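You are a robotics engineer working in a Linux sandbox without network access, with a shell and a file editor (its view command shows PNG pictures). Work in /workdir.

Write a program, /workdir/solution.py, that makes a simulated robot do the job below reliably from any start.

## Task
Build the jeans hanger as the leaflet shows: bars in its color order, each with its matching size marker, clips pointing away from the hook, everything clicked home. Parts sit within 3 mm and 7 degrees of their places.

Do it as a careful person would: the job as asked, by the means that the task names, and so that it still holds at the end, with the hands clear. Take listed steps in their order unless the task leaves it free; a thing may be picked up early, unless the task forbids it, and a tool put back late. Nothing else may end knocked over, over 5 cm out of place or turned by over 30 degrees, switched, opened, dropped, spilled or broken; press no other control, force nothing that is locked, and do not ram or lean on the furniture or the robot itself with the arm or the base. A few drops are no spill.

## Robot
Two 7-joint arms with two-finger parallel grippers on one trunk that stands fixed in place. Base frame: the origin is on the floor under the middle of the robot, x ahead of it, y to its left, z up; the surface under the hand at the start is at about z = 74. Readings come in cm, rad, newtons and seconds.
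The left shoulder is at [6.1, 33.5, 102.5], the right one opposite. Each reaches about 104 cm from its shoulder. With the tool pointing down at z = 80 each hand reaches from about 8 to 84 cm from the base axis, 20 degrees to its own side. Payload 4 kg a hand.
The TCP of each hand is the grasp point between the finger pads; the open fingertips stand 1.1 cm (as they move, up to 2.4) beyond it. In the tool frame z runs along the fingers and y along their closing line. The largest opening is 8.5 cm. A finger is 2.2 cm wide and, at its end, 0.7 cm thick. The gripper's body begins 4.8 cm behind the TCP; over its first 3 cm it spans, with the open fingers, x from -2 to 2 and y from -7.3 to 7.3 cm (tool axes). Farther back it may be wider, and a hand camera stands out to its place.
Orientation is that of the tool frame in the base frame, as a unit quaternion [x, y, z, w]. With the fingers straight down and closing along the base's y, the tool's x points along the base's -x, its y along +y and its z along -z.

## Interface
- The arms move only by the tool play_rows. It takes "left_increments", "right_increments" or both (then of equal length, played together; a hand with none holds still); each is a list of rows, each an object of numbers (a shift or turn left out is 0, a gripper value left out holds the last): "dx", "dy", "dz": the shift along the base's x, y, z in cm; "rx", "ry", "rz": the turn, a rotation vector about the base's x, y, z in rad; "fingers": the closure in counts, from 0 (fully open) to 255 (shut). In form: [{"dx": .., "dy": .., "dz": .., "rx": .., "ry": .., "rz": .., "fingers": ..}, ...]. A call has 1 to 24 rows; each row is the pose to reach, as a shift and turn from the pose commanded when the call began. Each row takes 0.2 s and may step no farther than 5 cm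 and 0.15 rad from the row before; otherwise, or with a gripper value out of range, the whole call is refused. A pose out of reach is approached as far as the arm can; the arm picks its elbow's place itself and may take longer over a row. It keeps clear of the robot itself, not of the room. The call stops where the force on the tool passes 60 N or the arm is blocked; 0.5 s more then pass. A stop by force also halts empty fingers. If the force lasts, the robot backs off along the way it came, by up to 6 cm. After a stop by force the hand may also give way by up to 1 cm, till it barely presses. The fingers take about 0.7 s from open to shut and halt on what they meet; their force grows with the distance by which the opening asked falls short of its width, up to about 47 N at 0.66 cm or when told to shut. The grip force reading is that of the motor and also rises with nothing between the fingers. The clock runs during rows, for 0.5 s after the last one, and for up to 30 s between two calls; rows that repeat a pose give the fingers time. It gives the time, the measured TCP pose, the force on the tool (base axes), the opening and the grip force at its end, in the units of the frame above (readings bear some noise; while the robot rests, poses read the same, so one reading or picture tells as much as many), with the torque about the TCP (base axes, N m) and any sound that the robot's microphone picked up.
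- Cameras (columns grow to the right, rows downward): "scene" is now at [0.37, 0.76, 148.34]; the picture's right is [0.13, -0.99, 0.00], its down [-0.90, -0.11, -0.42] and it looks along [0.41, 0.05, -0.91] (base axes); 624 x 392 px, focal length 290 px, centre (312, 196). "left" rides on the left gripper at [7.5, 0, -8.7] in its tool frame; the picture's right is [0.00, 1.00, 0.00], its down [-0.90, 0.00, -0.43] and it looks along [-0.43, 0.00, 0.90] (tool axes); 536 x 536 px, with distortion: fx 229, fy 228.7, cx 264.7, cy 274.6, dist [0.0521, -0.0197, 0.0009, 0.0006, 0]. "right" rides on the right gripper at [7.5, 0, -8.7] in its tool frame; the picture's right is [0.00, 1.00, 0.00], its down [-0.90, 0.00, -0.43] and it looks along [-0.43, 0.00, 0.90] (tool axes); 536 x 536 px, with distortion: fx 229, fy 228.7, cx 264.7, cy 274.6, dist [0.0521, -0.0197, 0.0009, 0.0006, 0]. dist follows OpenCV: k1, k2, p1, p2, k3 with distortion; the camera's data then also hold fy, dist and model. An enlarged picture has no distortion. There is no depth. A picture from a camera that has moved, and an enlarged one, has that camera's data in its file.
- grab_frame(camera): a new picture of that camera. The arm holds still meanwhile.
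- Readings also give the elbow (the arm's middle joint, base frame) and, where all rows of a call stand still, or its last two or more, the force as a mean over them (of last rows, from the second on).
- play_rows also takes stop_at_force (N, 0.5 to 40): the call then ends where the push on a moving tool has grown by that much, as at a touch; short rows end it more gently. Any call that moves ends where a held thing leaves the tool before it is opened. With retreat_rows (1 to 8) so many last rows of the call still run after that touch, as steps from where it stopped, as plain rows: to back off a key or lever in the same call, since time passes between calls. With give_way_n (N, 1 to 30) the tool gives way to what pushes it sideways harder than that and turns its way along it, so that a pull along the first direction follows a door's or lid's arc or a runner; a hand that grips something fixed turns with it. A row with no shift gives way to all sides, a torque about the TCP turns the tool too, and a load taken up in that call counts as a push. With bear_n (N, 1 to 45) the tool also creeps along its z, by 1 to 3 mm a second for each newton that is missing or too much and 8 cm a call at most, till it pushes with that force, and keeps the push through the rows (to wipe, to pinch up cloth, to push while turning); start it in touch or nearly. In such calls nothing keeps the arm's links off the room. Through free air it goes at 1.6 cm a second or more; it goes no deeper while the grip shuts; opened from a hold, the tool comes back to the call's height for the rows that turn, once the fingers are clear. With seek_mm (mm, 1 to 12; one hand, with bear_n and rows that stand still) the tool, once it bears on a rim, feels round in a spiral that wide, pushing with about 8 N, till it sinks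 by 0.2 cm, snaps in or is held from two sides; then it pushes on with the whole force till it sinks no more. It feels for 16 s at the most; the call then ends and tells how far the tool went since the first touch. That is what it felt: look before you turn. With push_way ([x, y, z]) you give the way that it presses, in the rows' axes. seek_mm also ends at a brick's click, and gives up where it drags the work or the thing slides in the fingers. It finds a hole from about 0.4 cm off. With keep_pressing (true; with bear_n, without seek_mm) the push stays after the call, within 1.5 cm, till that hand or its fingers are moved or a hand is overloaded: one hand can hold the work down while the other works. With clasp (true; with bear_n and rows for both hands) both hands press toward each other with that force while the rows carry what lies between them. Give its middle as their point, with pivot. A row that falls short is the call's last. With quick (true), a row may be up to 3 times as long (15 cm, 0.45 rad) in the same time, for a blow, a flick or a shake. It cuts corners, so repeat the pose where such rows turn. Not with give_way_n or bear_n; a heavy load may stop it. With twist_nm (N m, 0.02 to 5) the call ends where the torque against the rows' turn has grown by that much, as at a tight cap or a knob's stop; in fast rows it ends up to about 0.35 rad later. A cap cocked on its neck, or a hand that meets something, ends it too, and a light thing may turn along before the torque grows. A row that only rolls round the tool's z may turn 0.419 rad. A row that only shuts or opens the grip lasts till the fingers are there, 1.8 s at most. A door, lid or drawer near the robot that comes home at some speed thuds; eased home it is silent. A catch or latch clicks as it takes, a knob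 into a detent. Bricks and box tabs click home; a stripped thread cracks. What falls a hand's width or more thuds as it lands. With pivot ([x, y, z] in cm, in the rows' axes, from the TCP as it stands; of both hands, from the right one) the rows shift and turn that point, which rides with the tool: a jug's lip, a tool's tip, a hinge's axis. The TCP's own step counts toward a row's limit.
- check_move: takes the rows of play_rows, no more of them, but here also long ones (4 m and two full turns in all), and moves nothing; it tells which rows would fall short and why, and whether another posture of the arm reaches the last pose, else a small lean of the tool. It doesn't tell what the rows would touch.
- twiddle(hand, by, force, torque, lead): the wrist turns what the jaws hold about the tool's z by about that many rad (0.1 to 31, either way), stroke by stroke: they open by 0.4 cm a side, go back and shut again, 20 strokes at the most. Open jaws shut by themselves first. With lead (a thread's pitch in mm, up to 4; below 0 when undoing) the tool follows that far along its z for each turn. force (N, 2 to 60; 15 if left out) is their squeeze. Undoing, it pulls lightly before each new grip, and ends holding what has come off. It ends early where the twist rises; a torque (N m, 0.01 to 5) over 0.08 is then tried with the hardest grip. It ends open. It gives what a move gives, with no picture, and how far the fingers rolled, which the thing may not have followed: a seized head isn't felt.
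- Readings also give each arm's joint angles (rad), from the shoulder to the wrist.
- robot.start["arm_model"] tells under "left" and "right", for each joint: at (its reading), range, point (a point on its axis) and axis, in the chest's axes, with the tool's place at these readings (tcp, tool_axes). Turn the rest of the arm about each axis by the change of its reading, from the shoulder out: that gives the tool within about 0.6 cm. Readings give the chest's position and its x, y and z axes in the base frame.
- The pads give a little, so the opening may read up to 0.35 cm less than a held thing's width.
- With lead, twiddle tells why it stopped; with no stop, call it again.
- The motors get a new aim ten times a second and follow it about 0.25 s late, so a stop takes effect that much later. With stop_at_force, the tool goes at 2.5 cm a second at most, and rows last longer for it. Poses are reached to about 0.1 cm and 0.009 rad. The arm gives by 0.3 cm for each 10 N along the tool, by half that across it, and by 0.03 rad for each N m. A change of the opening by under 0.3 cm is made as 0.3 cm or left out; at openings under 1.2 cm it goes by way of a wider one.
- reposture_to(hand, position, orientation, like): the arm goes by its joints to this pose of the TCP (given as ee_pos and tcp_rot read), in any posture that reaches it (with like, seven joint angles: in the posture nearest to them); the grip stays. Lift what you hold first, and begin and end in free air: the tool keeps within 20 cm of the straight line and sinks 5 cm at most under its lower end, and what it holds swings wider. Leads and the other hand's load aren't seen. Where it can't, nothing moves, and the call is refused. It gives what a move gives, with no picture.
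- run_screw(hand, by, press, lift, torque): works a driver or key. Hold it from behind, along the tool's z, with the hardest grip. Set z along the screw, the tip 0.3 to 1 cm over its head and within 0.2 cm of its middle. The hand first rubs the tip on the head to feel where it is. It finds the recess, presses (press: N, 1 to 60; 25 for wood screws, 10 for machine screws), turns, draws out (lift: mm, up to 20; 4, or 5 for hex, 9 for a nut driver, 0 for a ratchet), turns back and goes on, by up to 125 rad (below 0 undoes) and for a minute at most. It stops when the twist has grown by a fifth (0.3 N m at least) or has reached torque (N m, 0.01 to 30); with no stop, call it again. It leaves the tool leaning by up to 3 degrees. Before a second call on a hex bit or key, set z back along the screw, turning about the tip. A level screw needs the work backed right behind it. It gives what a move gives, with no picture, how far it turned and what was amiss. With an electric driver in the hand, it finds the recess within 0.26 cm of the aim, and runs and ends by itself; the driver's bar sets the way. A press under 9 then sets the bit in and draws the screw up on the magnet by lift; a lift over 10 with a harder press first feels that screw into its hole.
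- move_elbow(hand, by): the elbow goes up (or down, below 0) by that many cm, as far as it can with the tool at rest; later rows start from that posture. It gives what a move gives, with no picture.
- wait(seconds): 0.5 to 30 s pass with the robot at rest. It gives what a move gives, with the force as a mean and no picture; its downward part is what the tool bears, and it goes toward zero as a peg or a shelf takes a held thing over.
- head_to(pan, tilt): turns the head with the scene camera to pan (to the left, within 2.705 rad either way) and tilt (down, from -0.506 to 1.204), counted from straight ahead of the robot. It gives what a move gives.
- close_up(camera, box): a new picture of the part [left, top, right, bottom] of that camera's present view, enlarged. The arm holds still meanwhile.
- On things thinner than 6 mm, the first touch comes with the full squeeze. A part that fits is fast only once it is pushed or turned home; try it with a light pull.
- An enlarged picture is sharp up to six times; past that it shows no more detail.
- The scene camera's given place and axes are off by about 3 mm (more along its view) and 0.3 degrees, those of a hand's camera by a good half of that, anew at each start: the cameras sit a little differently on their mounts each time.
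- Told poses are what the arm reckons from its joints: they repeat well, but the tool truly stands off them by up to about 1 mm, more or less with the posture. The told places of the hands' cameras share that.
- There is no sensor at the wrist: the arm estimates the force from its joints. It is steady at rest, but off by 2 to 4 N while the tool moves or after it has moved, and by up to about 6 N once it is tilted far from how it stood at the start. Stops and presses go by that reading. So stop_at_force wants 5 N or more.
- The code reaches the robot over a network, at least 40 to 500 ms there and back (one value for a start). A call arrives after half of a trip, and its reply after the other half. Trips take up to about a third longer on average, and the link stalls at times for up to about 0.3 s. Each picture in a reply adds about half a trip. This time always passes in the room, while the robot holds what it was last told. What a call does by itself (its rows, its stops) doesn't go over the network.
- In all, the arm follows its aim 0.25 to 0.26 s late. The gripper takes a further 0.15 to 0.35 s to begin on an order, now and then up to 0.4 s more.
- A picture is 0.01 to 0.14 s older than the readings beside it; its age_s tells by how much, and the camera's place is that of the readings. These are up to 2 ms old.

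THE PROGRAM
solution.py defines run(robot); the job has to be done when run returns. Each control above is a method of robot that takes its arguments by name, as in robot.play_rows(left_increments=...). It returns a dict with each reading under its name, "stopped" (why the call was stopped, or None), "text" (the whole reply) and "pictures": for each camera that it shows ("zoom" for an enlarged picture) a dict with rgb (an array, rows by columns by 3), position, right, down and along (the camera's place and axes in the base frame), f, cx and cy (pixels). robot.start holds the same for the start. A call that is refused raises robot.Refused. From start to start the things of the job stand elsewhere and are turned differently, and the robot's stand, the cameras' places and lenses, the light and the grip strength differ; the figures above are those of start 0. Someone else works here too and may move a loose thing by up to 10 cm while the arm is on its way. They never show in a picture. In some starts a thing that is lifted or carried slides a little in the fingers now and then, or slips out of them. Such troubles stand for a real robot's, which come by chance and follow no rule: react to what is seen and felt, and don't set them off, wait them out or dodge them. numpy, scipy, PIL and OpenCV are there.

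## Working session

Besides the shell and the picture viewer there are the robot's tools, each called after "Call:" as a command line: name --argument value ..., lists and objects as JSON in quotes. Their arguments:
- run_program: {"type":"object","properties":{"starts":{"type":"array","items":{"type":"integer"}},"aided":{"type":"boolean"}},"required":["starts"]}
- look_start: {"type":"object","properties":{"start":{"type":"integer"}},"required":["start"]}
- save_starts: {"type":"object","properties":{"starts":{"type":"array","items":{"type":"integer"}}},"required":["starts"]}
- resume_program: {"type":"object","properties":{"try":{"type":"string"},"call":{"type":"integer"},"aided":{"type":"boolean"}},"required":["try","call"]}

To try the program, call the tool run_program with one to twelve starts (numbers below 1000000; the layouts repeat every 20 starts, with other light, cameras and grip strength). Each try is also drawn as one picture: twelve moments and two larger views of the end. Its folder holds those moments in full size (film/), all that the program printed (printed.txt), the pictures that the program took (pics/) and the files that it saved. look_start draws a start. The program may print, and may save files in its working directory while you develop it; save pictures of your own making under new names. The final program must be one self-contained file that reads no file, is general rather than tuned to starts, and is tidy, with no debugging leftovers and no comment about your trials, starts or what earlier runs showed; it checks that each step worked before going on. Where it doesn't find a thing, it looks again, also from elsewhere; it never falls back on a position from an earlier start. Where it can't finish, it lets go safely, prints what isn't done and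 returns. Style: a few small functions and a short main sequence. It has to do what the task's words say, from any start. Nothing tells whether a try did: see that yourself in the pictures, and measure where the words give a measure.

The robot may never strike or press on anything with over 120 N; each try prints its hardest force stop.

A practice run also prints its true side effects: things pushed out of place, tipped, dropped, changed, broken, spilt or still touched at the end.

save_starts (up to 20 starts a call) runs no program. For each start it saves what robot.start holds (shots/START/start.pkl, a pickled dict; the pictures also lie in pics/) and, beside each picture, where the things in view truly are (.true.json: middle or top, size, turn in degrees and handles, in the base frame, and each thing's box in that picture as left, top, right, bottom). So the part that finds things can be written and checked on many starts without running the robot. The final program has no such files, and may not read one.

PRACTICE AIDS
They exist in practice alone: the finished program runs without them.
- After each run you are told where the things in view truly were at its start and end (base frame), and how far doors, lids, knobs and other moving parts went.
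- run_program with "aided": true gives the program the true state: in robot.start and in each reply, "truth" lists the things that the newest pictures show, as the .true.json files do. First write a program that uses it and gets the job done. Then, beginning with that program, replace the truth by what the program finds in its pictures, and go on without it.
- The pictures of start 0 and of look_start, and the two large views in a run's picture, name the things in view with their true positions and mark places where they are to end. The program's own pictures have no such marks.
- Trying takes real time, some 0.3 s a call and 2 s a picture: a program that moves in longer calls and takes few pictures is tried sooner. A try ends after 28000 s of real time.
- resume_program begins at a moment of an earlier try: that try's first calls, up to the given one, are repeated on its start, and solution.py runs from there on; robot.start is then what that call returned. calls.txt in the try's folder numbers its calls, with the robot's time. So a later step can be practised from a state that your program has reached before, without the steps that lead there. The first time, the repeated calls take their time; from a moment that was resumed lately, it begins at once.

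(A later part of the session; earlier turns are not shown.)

```bash
cd /workdir; ls; wc -l src/*.py; cat src/a_geometry.py src/d_arm.py
```

```text
dev
pics
runs
shots
solution.py
src
start0
  105 src/a_geometry.py
  190 src/b_camera.py
   90 src/c_parts.py
  217 src/d_arm.py
  142 src/e_find.py
  141 src/f_bench.py
  168 src/g_plan.py
  164 src/h_move.py
  314 src/i_build.py
 1531 total
import collections
import contextlib
import functools
import itertools

import cv2
import numpy as np
from scipy.sparse.csgraph import connected_components
from scipy.spatial import cKDTree
from scipy.spatial.transform import Rotation

X, Y, Z = np.eye(3)


# ---------------------------------------------------------------- poses (4 x 4 matrices, cm and rad)

def pose(position=(0, 0, 0), turn=(0, 0, 0)):
    matrix = np.eye(4)
    turn = np.asarray(turn, float)
    matrix[:3, :3] = turn if turn.ndim == 2 else cv2.Rodrigues(turn)[0]
    matrix[:3, 3] = position
    return matrix


def inverse(matrix):
    return pose(-matrix[:3, 3] @ matrix[:3, :3], matrix[:3, :3].T)


def apply(matrix, points):
    return np.asarray(points) @ matrix[:3, :3].T + matrix[:3, 3]


def turn_between(start, end):
    return Rotation.from_matrix(end[:3, :3] @ start[:3, :3].T).as_rotvec()


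def nudged(matrix, shift=(0, 0, 0), turn=(0, 0, 0), about=None):
    """The pose turned about a point (its own origin if none is given) and shifted, in the outer axes."""
    about = matrix[:3, 3] if about is None else about
    return pose(about + shift, turn) @ pose(-about) @ matrix


def unit(vectors):
    return vectors / np.maximum(np.linalg.norm(vectors, axis=-1, keepdims=True), 1e-9)


# ---------------------------------------------------------------- shapes

NOTHING = np.zeros((0, 8, 3))
FACES = np.array([[0, 1, 2], [4, 5, 6], [0, 1, 5], [1, 2, 6], [2, 3, 7], [3, 0, 4]])
EDGES = np.array([[i + a, (i + 1) % 4 + a, a // 4, 2 + i] for a in (0, 4) for i in range(4)]
                 + [[i, i + 4, 2 + i, 2 + (i - 1) % 4] for i in range(4)])


def prism(outline, low, high, axis=2):
    """The eight corners of a four-sided outline drawn out along an axis."""
    return np.vstack([np.insert(np.array(outline, float), axis, level, axis=1) for level in (low, high)])


def box(x0, x1, y0, y1, z0, z1):
    return prism([(x0, y0), (x1, y0), (x1, y1), (x0, y1)], z0, z1)


def planes_of(blocks):
    a, b, c = (blocks[:, FACES[:, i]] for i in range(3))
    normals = unit(np.cross(b - a, c - a))
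    normals *= np.sign(np.sum(normals * (a - blocks.mean(1, keepdims=True)), -1, keepdims=True))
    return normals, np.sum(normals * a, -1)


def depth_outside(planes, points):
    """For each point and block, about how far the point lies outside it (below 0: inside)."""
    normals, offsets = planes
    return ((points @ normals.reshape(-1, 3).T).reshape(len(points), -1, 6) - offsets).max(2)


def ray_blocked(planes, points, ends):
    normals, offsets = planes
    flat, shape = normals.reshape(-1, 3).T, (len(points), -1, 6)
    room = offsets - (points @ flat).reshape(shape)
    speed = ((ends - points) @ flat).reshape(shape)
    when = room / np.where(np.abs(speed) < 1e-9, 1e-9, speed)
    enter = np.where(speed <= -1e-9, when, 0).max(2)
    return (np.maximum(enter, 0) < np.where(speed > -1e-9, when, 1).min(2)).any(1)


class Shape:
    """A rigid body made of convex blocks, with points along its outer edges."""

    def __init__(self, blocks, spacing, bevel=0.0, only=lambda x, y, z: True):
        self.blocks, self.bevel = np.array(blocks), bevel
        self.planes = planes_of(self.blocks)
        self.corners = self.blocks.reshape(-1, 3)
        self.middle = (self.corners.min(0) + self.corners.max(0)) / 2
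        samples = []
        for block, normals in zip(self.blocks, self.planes[0]):
            for i, j, first, second in EDGES:
                count = max(1, round(np.linalg.norm(block[j] - block[i]) / spacing))
                samples += [np.r_[block[i] + t * (block[j] - block[i]), normals[first], normals[second]]
                            for t in (np.arange(count) + 0.5) / count]
        samples = np.array(samples)
        points, first, second = samples[:, :3], samples[:, 3:6], samples[:, 6:9]
        outer = np.all([depth_outside(self.planes, points + 0.02 * (a * first + b * second)).min(1) > 0
                        for a, b in ((1, 1), (1, -1), (-1, 1))], axis=0) & only(*points.T)
        self.points, self.first, self.second = points[outer], first[outer], second[outer]


# ---------------------------------------------------------------- cameras and arms

WIDE_OPEN = 8.5
DOWN = np.diag([-1.0, 1.0, -1.0])
UPPER_ARM, FOREARM, WRIST = 42.0, 31.4, np.array([0, 0, -31.0])
WRIST_BLOCKS = np.array([box(-5.3, 4.5, -4.5, 4.5, -36, -8.5), box(4.5, 9.8, -2.5, 2.5, -14, -7.8), box(4.5, 7.7, -4.5, 4.5, -17, -14)])


def tool_pose(position, yaw, lean=(0, 0, 0)):
    """The tool pointing down, turned by yaw and then leaning about a level axis."""
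    return pose(position, lean) @ pose(turn=yaw * Z) @ pose(turn=DOWN)


def yaw_and_lean(tool):
    axis = np.cross(-Z, tool[:3, 2])
    lean = unit(axis) * np.arctan2(np.linalg.norm(axis), -tool[2, 2])
    upright = pose(turn=-lean) @ tool
    return np.arctan2(-upright[1, 0], -upright[0, 0]), lean


def wrapped(angle):
    return (angle + np.pi) % (2 * np.pi) - np.pi


def fingertip(gap):
    """How far the fingertips stand beyond the TCP."""
    return np.sqrt(5.75 ** 2 - (gap / 2 - 0.57) ** 2) - 3.32


def closure(gap):
    return float(np.interp(gap, [0, 1.11, 2.51, 4.51, 5.83, 8.53], [255, 220, 180, 120, 80, 0]))


def hand_blocks(gap):
    """The pads, fingers and palm in the tool's axes."""
    tip, y = fingertip(gap), gap / 2
    finger = [box(-1.15, 1.15, y - 0.03, y + 0.78, tip - 3.8, tip + 0.03),
              prism([(y, tip - 0.5), (y + 1.45, tip - 0.5), (y + 1.9, tip - 3.8), (y, tip - 3.8)], -0.8, 0.8, 0),
              prism([(y - 0.1, tip - 3.7), (y + 3.3, tip - 3.7), (7.3, -8), (0.5, -8)], -2, 2, 0)]
    return np.array(mirrored(finger) + [box(-2, 2, -4, 4, -9, -4.7)])


def pad_outline(gap):
    """The edges of the finger pads that the hand's camera sees against the table."""
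    tip, side = fingertip(gap) - 0.08, gap / 2

    def clear(x, y, z):
        inner = np.abs(y) < side + 0.01
        return (z > tip - 0.6) & ~(inner & (x > 0.89)) | inner & (x < -1.09) & (z > tip - 2.5)

    return Shape(mirrored([box(-1.1, 0.9, side, side + 0.75, tip - 3.75, tip)]), 0.05, only=clear)


class Camera:
    def __init__(self, robot, name, picture, carrier=np.eye(4)):
        self.robot, self.name, self.mount = robot, name, np.eye(4)
        self.whole = View(picture, self.mount)
        self.offset = inverse(carrier) @ self.whole.told

    def close_up(self, points=None, carrier=np.eye(4)):
        """An enlarged picture of the part of the view that holds these points."""
        size = self.whole.size
        low, high = np.zeros(2), size
        if points is not None:
            self.whole.told = carrier @ self.offset
            pixels = np.clip(self.whole.pixels(np.reshape(points, (-1, 3))), 0, size)
            half = size * np.clip(np.max(np.ptp(pixels, axis=0) / size), 1 / 6, 1) / 2
            middle = np.clip((pixels.min(0) + pixels.max(0)) / 2, half, size - half)
            low, high = middle - half, middle + half
        reply = self.robot.close_up(camera=self.name, box=[int(round(edge)) for edge in (*low, *high)])
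        return View(reply["pictures"]["zoom"], self.mount)

    def correct(self, view, seen, true):
        """Corrects the mount by a thing that the view shows at another pose than its true one."""
        self.mount[:] = inverse(view.told) @ true @ inverse(seen) @ view.pose


class Arm:
    """`aim` is the commanded pose, `part` what the hand holds and `hold` that part's pose in the tool's axes.

    An arm that is `aloft` stands high over the table, where it moves by its joints."""

    def __init__(self, robot, side):
        self.robot, self.side, self.sign = robot, side, 1 if side == "left" else -1
        self.shoulder = np.add(robot.start["chest position"], robot.start["arm_model"][side]["point"][1])
        self.read(robot.start)
        self.aim, self.clicked, self.aloft, self.parked = self.pose, False, True, False
        self.part, self.hold = None, None
        self.camera = Camera(robot, side, robot.start["pictures"][side], self.pose)

    def read(self, reply):
        turn = Rotation.from_quat(reply[self.side + "_tcp_rot"]).as_matrix()
        self.pose = pose(reply[self.side + "_ee_pos"], turn)
        self.gap, self.push = reply[self.side + "_finger_gap"], reply[self.side + "_force"][2]
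        self.roll = -self.sign * reply[self.side + "_joint angles"][6]

    def look(self, points=None):
        view = self.camera.close_up(points, self.pose)
        view.screens = apply(self.pose, hand_blocks(self.gap))
        return view

    def rows(self, poses, **more):
        steps = [np.r_[p[:3, 3] - self.aim[:3, 3], turn_between(self.aim, p)].tolist() for p in poses]
        rows = [dict(zip(("dx", "dy", "dz", "rx", "ry", "rz"), step), **more) for step in steps]
        return {self.side + "_increments": rows}

    def play(self, poses, gap=None, **options):
        """Plays the poses as rows and tells whether they all ran."""
        fingers = {} if gap is None else {"fingers": closure(gap)}
        for first in range(0, len(poses), 20):
            batch = poses[first:first + 20]
            reply = self.robot.play_rows(**self.rows(batch, **fingers), **options)
            self.read(reply)
            note('played', self, reply, options)
            self.clicked |= "snap" in reply["text"]
            self.aim = self.pose if reply["stopped"] or "bear_n" in options else batch[-1]
            if reply["stopped"]:
                return False
        return True

    def heading(self, tool):
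        reach = apply(tool, WRIST) - self.shoulder
        return np.arctan2(reach[1], reach[0])

    def twist(self, tool):
        """How far the wrist is rolled from the middle of its range in this pose."""
        return wrapped(yaw_and_lean(tool)[0] - self.heading(tool) - np.pi)

    def path(self, goals, step=4.5, turn=0.135):
        """Poses from the commanded one through the goals, turning the way that the wrist's range allows."""
        start, poses = self.aim, []
        twist = self.roll + wrapped(self.twist(start) - self.roll)
        for goal in goals:
            (yaw, lean), (last_yaw, last_lean) = yaw_and_lean(start), yaw_and_lean(goal)
            spin = wrapped(last_yaw - yaw)
            if abs(spin) > 0.3:
                spin = wrapped(self.heading(goal) - self.heading(start)) + self.twist(goal) - twist
            shift, tilt = goal[:3, 3] - start[:3, 3], last_lean - lean
            count = int(max(np.linalg.norm(shift) / step, np.hypot(spin, np.linalg.norm(tilt)) / turn)) + 1
            poses += [tool_pose(start[:3, 3] + t * shift, yaw + t * spin, lean + t * tilt)
                      for t in np.arange(1, count + 1) / count]
            start, twist = goal, twist + spin - wrapped(self.heading(goal) - self.heading(start))
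        return poses

    def move(self, *goals, gap=None, step=4.5, **options):
        """A move through free air; tells whether the last goal was reached."""
        ran = self.play(self.path(goals, step), gap, **options)
        miss = np.linalg.norm(self.pose[:3, 3] - self.aim[:3, 3]) + 15 * np.linalg.norm(turn_between(self.aim, self.pose))
        if miss > 0.4:
            self.aim = self.pose
        return ran and miss < 2

    def swing(self, goal):
        """Goes by the joints, into the posture with the elbow up and the shoulder facing the work."""
        like = [-self.sign * self.heading(goal), 0.4, 0, 1.3, 0, 1.3, -self.sign * self.twist(goal)]
        reply = self.robot.reposture_to(hand=self.side, position=goal[:3, 3].tolist(), like=like,
                                        orientation=Rotation.from_matrix(goal[:3, :3]).as_quat().tolist())
        self.read(reply)
        note('played', self, reply, {'swing': 1})
        self.aim, self.parked = self.pose, False
        return not reply["stopped"]

    def settle(self, goal):
        """Corrects the commanded pose until the measured one is at the goal."""
        for _ in range(6):
            shift, turn = goal[:3, 3] - self.pose[:3, 3], turn_between(self.pose, goal)
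            if np.linalg.norm(shift * (1, 1, 0.3)) < 0.04 and np.linalg.norm(turn) < 0.004:
                break
            self.play([nudged(self.aim, 0.7 * shift, 0.7 * turn)])
        note('settled', _, shift, turn)

    def lower(self, depth, force, step=0.3):
        """Goes straight down till the hand meets something, and tells whether it went all the way."""
        drops = np.linspace(0, depth, int(abs(depth) / step) + 2)[1:]
        return self.play([nudged(self.aim, -drop * Z) for drop in drops], stop_at_force=force)

    def bear(self, force, **options):
        self.play([self.aim] * (1 if options else 8), bear_n=force, push_way=[0, 0, -1], **options)

    def span(self, tool):
        return np.linalg.norm(apply(tool, WRIST) - self.shoulder)

    def slant(self, tool):
        """How far the upper arm is from upright in this pose. Rows that take it through upright flip the shoulder."""
        span = self.span(tool)
        spread = np.arccos(min((UPPER_ARM ** 2 + span ** 2 - FOREARM ** 2) / (2 * UPPER_ARM * span), 1))
        return np.arccos((apply(tool, WRIST) - self.shoulder)[2] / span) - spread

    def in_range(self, tool):
        return 27 < self.span(tool) < 70 and abs(self.twist(tool)) < 2.55

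    def effort(self, tool):
        """A small cost for a rolled wrist, for reaching across the body and for changing arms."""
        return 0.1 * abs(self.twist(tool)) + 0.02 * max(0, -self.sign * tool[1, 3]) + 0.3 * self.parked

    def reaches(self, *goals):
        """Asks the robot whether the arm gets through these poses."""
        return "every row is in reach" in self.robot.check_move(**self.rows(self.path(goals, 40, 0.7)))["text"]

    def poses_for(self, place):
        """The tool's poses that bring the held part to this place."""
        return [place @ flip @ inverse(self.hold) for flip in self.part.kind.flips]

    def grip(self, gap):
        self.play([self.aim], gap)

    def calibrate(self):
        """Finds where the camera sits on the hand from the pads' edges, and tells whether it did."""
        view = self.camera.close_up(apply(self.pose, box(-2, 2, -self.gap / 2 - 1.5, self.gap / 2 + 1.5, -2, 3)), self.pose)
        guesses = [nudged(self.pose, 0.3 * way) for way in (0 * X, X, -X, Y, -Y, Z, -Z)]
        found = best_fit([view], pad_outline(self.gap), guesses, 0.97, slack=(0.3, 0.3, 0.3, 1e-3, 1e-3, 1e-3), widest=0.5)
        note(self.side, 'calibrate', found.share, (inverse(self.pose) @ found.place)[:3, 3])
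        if found.share > 0.85:
            self.camera.correct(view, found.place, self.pose)
        return found.share > 0.85
```

```bash
cd /workdir; cat src/c_parts.py src/g_plan.py
```

```text
# ---------------------------------------------------------------- the kit
# Each part's axes are those it has in the built hanger: x away from the hook, y along the bars, z up from its foot.

POCKETS = -7.15 + 7.5 * np.arange(4)
COLLARS = (1.22, 7.23, 9.67)
CLIP_SEAT = 8.45


def mirrored(blocks):
    return blocks + [block * (1, -1, 1) for block in blocks]


def frame_blocks():
    ends = np.r_[-9.15, np.add.outer(POCKETS, (-0.65, 0.65)).ravel(), 17.35]
    side = [box(-17.35, -13.15, 1.15, 2.2, 0.4, 1.6), box(-17.35, -16.5, 0.37, 1.15, 0.4, 1.6),
            prism([(-14.95, 2.2), (-13.15, 2.2), (-9.15, 12.8), (-10.9, 12.8)], 0, 1.6),
            prism([(-10.9, 12.8), (-9.15, 12.8), (-9.15, 14.7), (-10.15, 14.7)], 0, 1.6),
            box(-9.15, 17.35, 14.05, 14.7, 0, 1.6), box(-9.15, 17.35, 12.8, 14.05, 0, 0.8)]
    side += [box(a, b, 12.8, 14.05, 0.8, 1.6) for a, b in ends.reshape(-1, 2)]
    return mirrored(side) + [box(-17.35, -13.15, -2.2, 2.2, 0, 0.4), box(-14, -13.15, -1.15, 1.15, 0.4, 1.6),
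                             box(-17.35, -16.5, -0.37, 0.37, 0.4, 0.8)]


def saddle_blocks(half, top):
    return [box(-half, -0.65, -1, 1, 0, 1.6), box(0.65, half, -1, 1, 0, 1.6), box(-half, half, -1, 1, 1.6, top)]


def wire_blocks():
    path = np.array([(-1.2, 0), (-3.1, 0), (-3.9, 1.5), (-4.9, 2.5), (-6.15, 2.8), (-7.4, 2.5), (-8.45, 1.65),
                     (-9, 0.5), (-9, -0.8), (-8.4, -1.95), (-7.35, -2.7), (-6.5, -2.8)])
    sides = 0.18 * unit(np.diff(path, axis=0))[:, ::-1] * (1, -1)
    return [prism([a + s, b + s, b - s, a - s], 0.65, 1.0) for a, b, s in zip(path, path[1:], sides)]


def patch(normal, middle, printed):
    steps = np.linspace(-0.5, 0.5, 11)
    return normal, np.array([middle + a * Y + b * np.cross(normal, Y) for a in steps for b in steps]), printed


Grip = collections.namedtuple("Grip", "across spot width")


class Kind(Shape):
    """A kind of part.

    `rests` are the ways it can lie other than upright, `grips` the closing lines, pad places and widths by which it
    can be held (the first seats it), `drop` is how far it sinks past the rim of its seat, `thin` are blocks that only
    take up room, and `faces` are patches (normal, points, whether printed) that tell its look-alike sides apart."""

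    def __init__(self, name, blocks, spacing, bevel, grips=(), drop=0, rests=(), twofold=False, thin=(), faces=()):
        super().__init__(blocks, spacing, bevel)
        self.name, self.grips, self.drop, self.faces = name, [Grip(*grip) for grip in grips], drop, faces
        self.rests = [pose(turn=np.radians(turn)) for turn in [(0, 0, 0), *rests]]
        self.flips = [np.eye(4), pose(turn=np.pi * Z)][:1 + twofold]
        self.cloud = Shape([*blocks, *thin], 0.5).points
        self.length = np.ptp(self.corners, axis=0).max()

    def lying(self, attitude, spot, level):
        """The pose in this attitude with the part's middle over the spot and its lowest corner on the level."""
        middle, lowest = apply(attitude, self.middle), apply(attitude, self.corners)[:, 2].min()
        return nudged(attitude, (spot[0] - middle[0], spot[1] - middle[1], level - lowest))

    def can_rest(self, place):
        return any((rest @ flip)[2, :3] @ place[2, :3] > 0.9 for rest in self.rests for flip in self.flips)

    def settled(self, place):
        """The pose turned onto the side that is nearest to lying flat, and the angle of that turn."""
        up = max([*place[:3, :3].T, *-place[:3, :3].T], key=lambda axis: axis[2])
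        angle = np.arccos(min(up[2], 1))
        return nudged(place, turn=angle * unit(np.cross(up, Z)), about=apply(place, self.middle)), angle


FRAME = Kind("frame", frame_blocks(), 0.2, 0.05)
HOOK = Kind("hook", [box(-1.2, 1.2, -1.1, 1.1, 0.1, 2.2), box(-6.45, -5.55, -3.25, -2.35, 0.3, 1.2)], 0.1, 0.01,
            grips=[(Y, (0, 0, 2.0), 2.2)], drop=1.1, thin=wire_blocks())
BAR = Kind("bar", [box(-0.6, 0.6, -14, 14, 0, 1.2)]
           + mirrored([box(-0.76, 0.76, y - 0.14, y + 0.14, 0, 1.4) for y in COLLARS]), 0.15, 0.12,
           grips=[(X, (0, 3.2, 1.0), 1.2)], drop=0.8, twofold=True)
COLLARED = Shape(BAR.blocks, 0.04, 0.05, only=lambda x, y, z: np.abs(np.abs(y) - CLIP_SEAT) < 1.7)
CLIP = Kind("clip", saddle_blocks(1.2, 2.4) + [prism([(1.2, 0), (4.6, 0), (4.6, 0.77), (1.2, 0.47)], -1, 1, 1),
                                               prism([(1.2, 1.84), (4.6, 0.87), (4.6, 1.39), (1.2, 2.4)], -1, 1, 1)],
            0.12, 0.08, grips=[(X, (1.7, 0, 1.15), 5.8), (X, (1.7, 0, 1.5), 5.8), (Z, (0.3, 0, 1.2), 2.4),
                               (Y, (0.4, 0, 1.4), 2.0), (Y, (2.5, 0, 1.2), 2.0)],
            drop=1.8, rests=[(90, 0, 0), (-90, 0, 0), (0, 180, 0), (0, 163, 0), (0, -90, 0)])
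MARKER = Kind("marker", saddle_blocks(1.15, 2.2), 0.1, 0.08,
              grips=[(X, (0, 0, 1.15), 2.3), (X, (0, 0, 1.5), 2.3), (Y, (0, 0, 1.4), 2.0), (Z, (0, 0, 1.1), 2.2)],
              drop=1.8, rests=[(90, 0, 0), (0, 90, 0), (180, 0, 0)], twofold=True,
              faces=[patch(Z, (0, 0, 2.2), True), patch(X, (1.15, 0, 1.1), False), patch(-X, (-1.15, 0, 1.1), False)])


# ---------------------------------------------------------------- choosing grasps

LEANS = np.radians([0, -12, -24, 20, 48, 58])
BUILT_ROOM = planes_of(box(-27, 23, -16.5, 16.5, -9, 9)[None])

Job = collections.namedtuple("Job", "kind colour seat")
Grasp = collections.namedtuple("Grasp", "cost arm tool width opening")
Plan = collections.namedtuple("Plan", "cost part grasp goal seats")


@functools.lru_cache
def hand_shape(*gaps):
    blocks = np.concatenate([WRIST_BLOCKS, *map(hand_blocks, gaps)])
    return planes_of(blocks), blocks.reshape(-1, 3)


class Room:
    """What a hand has to keep clear of while it handles a part: things that stand, and the other, low parts."""

    def __init__(self, bench, part=None):
        self.bench = bench
        self.low = np.vstack([np.zeros((0, 3))] + [apply(other.place, other.kind.cloud) for other in bench.others(part)])
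        self.taken = cKDTree(np.vstack([self.low, bench.standing])[:, :2])

    def clearance(self, tool, *gaps, low=True):
        """How far the hand at these openings stays from the things around, counted up to 1 cm; 0 on the ground."""
        (planes, corners), least = hand_shape(*gaps), 1
        tips = apply(tool, corners)
        tips = tips[tips[:, 2] < self.bench.level + 0.25]
        if len(tips) and np.any((tips[:, 2] < TABLE + 0.3) | (self.bench.inside_board(tips) > -0.8)):
            return 0
        for points, margin in ((self.bench.standing, 0.5), (self.low, 0))[:1 + low]:
            local = apply(inverse(tool), points)
            local = local[np.all((local > corners.min(0) - 1.5) & (local < corners.max(0) + 1.5), 1)]
            least = min(least, depth_outside(planes, local).min() - margin) if len(local) else least
        return least

    def space_at(self, spots):
        """How far the spots lie from other things, from the finished hanger and from the board's edge."""
        from_hanger = depth_outside(BUILT_ROOM, apply(inverse(self.bench.frame.place), spots))[:, 0] + 1
        return np.min([self.taken.query(spots[:, :2])[0], from_hanger, self.bench.inside_board(spots)], 0)

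    def free_spots(self, kind, near):
        """Spots on the board that may have room for such a part: the near and roomy ones first."""
        spots = level_grid(WORK_MIDDLE, WORK_REACH, self.bench.level, 0.6).reshape(-1, 3)
        space = self.space_at(spots)
        order = np.argsort(np.linalg.norm(spots - near, axis=1) - 12 * np.minimum(space, kind.length / 2 + 3))
        return spots[order[space[order] > 2.2]]


def bite(kind, hold, width):
    """How far both pads reach over the faces of a part with this pose in the hand."""
    x, y, z = apply(hold, kind.cloud).T
    under_pads = ((side * y > width / 2 - 0.2) & (np.abs(x) < 1.2) for side in (1, -1))
    return fingertip(width) - max(z[under].min(initial=9) for under in under_pads)


def grasp_along(room, arm, kind, place, grip, closing, approach):
    """The deepest and roomiest grasp with this closing line and approach, or None."""
    spot, axes, found = apply(place, grip.spot), np.column_stack([np.cross(closing, approach), closing, approach]), []
    for depth in (0.55, 0.35, 0.15, -0.1, -0.4):
        tool = pose(spot + (depth - fingertip(grip.width)) * approach, axes)
        if not arm.in_range(tool) or bite(kind, inverse(tool) @ place, grip.width) < 0.35:
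            break
        for play in (1.2, 0.6):
            clear = room.clearance(tool, grip.width, grip.width + play)
            cost = 3 * max(0.8 - clear, 0) + (1.2 - play) + 3 * (0.55 - depth) + arm.effort(tool)
            found += [Grasp(cost, arm, tool, grip.width, grip.width + play)] if clear > 0.1 else []
            if clear > 0.8:
                return min(found, key=lambda grasp: grasp.cost)
    return min(found, key=lambda grasp: grasp.cost, default=None)


def seating_plans(room, part, place, seat):
    """Ways to take a part that is about upright straight to its seat."""
    kind, grip = part.kind, part.kind.grips[0]
    for arm, flip, side in itertools.product(room.bench.arms, kind.flips, (1, -1)[:3 - len(kind.flips)]):
        taken = place @ flip
        closing = side * taken[:3, :3] @ grip.across
        grasp = place[2, 2] > 0.86 and grasp_along(room, arm, kind, taken, grip, closing, -taken[:3, 2])
        for seat_flip in kind.flips if grasp else ():
            tool = room.bench.frame.place @ seat @ seat_flip @ inverse(taken) @ grasp.tool
            if arm.in_range(tool) and room.clearance(tool, grip.width, low=False) > 0.5:
                yield Plan(grasp.cost + 0.2 * abs(arm.twist(tool)), part, grasp, tool, True)


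def turning_grasps(room, kind, place):
    """Grasps of a part, each with the tool's and the part's pose when it is put down at the origin, by their cost."""
    options = []
    for arm, grip, side, lean in itertools.product(room.bench.arms, kind.grips, (1, -1), LEANS):
        closing = side * place[:3, :3] @ grip.across
        approach = apply(pose(turn=lean * closing), unit(closing * closing[2] - Z))
        grasp = abs(closing[2]) < 0.5 and grasp_along(room, arm, kind, place, grip, closing, approach)
        for last_lean in LEANS if grasp else ():
            tool = pose(turn=DOWN) @ pose(turn=last_lean * Y)
            held = tool @ inverse(grasp.tool) @ place
            (lying, tipping), heights = kind.settled(held), apply(held, kind.corners)[:, 2]
            fall = max(0, heights.min() + 0.3 - apply(tool, hand_shape(grip.width)[1])[:, 2].min())
            if tipping < 0.44 and fall < 0.5 and kind.can_rest(lying):
                risk = 4 * tipping + 4 * fall + abs(lean) + 0.3 * abs(last_lean) + 0.5 * np.ptp(heights)
                shift = -apply(held, kind.middle) * (1, 1, 0) + (0.05 + fall - heights.min()) * Z
                options.append((grasp.cost + risk - 10 * lying[2, 2], grasp, nudged(tool, shift), kind.lying(lying, (0, 0), 0)))
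    return sorted(options, key=lambda option: option[0])


def leads_on(room, part, place, seat):
    """Whether the part could be seated with ease from this pose, or at least be turned more upright."""
    if place[2, 2] > 0.86:
        return any(plan.cost < 2.2 for plan in seating_plans(room, part, place, seat))
    return any(lying[2, 2] > place[2, 2] + 0.5 for *_, lying in turning_grasps(room, part.kind, place))


def put_downs(room, part, grasp, tool, lying, seat):
    """The tool's poses for putting a part down with this grasp where it has room and can be got on with."""
    spots = room.free_spots(part.kind, part.middle)
    for spot in spots[::1 + len(spots) // 250]:
        moves = [pose(spot, yaw * Z) for yaw in np.arange(12) * np.pi / 6]
        for move in sorted(moves, key=lambda move: abs(grasp.arm.twist(move @ tool))):
            if (grasp.arm.in_range(move @ tool) and room.space_at(apply(move @ lying, part.kind.cloud)).min() > 0.9
                    and room.clearance(move @ tool, grasp.width, grasp.width + 1.2) > 0.7
                    and leads_on(room, part, move @ lying, seat)):
                yield move @ tool


def staging_plans(room, part, seat):
    """Ways to put a part down on a free spot of the board, more upright or easier to take than it is now."""
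    for cost, grasp, tool, lying in turning_grasps(room, part.kind, part.place):
        for goal in itertools.islice(put_downs(room, part, grasp, tool, lying, seat), 1):
            yield Plan(cost, part, grasp, goal, False)


def ease(room, part):
    return min((option[0] for option in turning_grasps(room, part.kind, part.place)), default=np.inf)


def plans_for(bench, parts, seat, direct):
    """Ways to bring one of these parts to the seat (if `direct`) or else a step nearer to it, the best first."""
    rooms = [(Room(bench, part), part) for part in parts]
    straight = [plan for room, part in rooms if direct for plan in seating_plans(room, part, part.place, seat)]
    yield from sorted(straight, key=lambda plan: plan.cost)
    for room, part in sorted(rooms, key=lambda pair: ease(*pair)):
        yield from itertools.islice(staging_plans(room, part, seat), 6)


def matching(bench, job):
    return [part for part in bench.in_sight() if (part.kind, part.colour) == (job.kind, job.colour)]


def in_the_way(bench, job):
    """The loose parts that lie where this job's part, or the fingers that seat it, have to go."""
    margin = 0.5 + 1.9 * np.abs(job.kind.grips[0].across)
    low, high = job.kind.cloud.min(0) - margin, job.kind.cloud.max(0) + margin
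    clouds = {part: apply(inverse(bench.frame.place @ job.seat) @ part.place, part.kind.cloud) for part in bench.in_sight()}
    return [part for part, points in clouds.items() if np.any(np.all((points > low) & (points < high), 1))]


def choices(bench, jobs):
    """What could be moved next, as (parts, seat, whether they may go straight there), the most useful first.

    Clips go on from the hook outward, which leaves room for the fingers; other parts may overtake each other."""
    for job in jobs[:1 if jobs[0].kind is CLIP else None]:
        wanted, blockers = matching(bench, job), in_the_way(bench, job)
        yield blockers or wanted, job.seat, len(blockers) < 2 and all(part in wanted for part in blockers)
    wanted = matching(bench, jobs[0])
    yield [other for other in bench.in_sight() if other not in wanted and any(
        np.linalg.norm(other.middle - part.middle) < 7 for part in wanted)], jobs[0].seat, False
```

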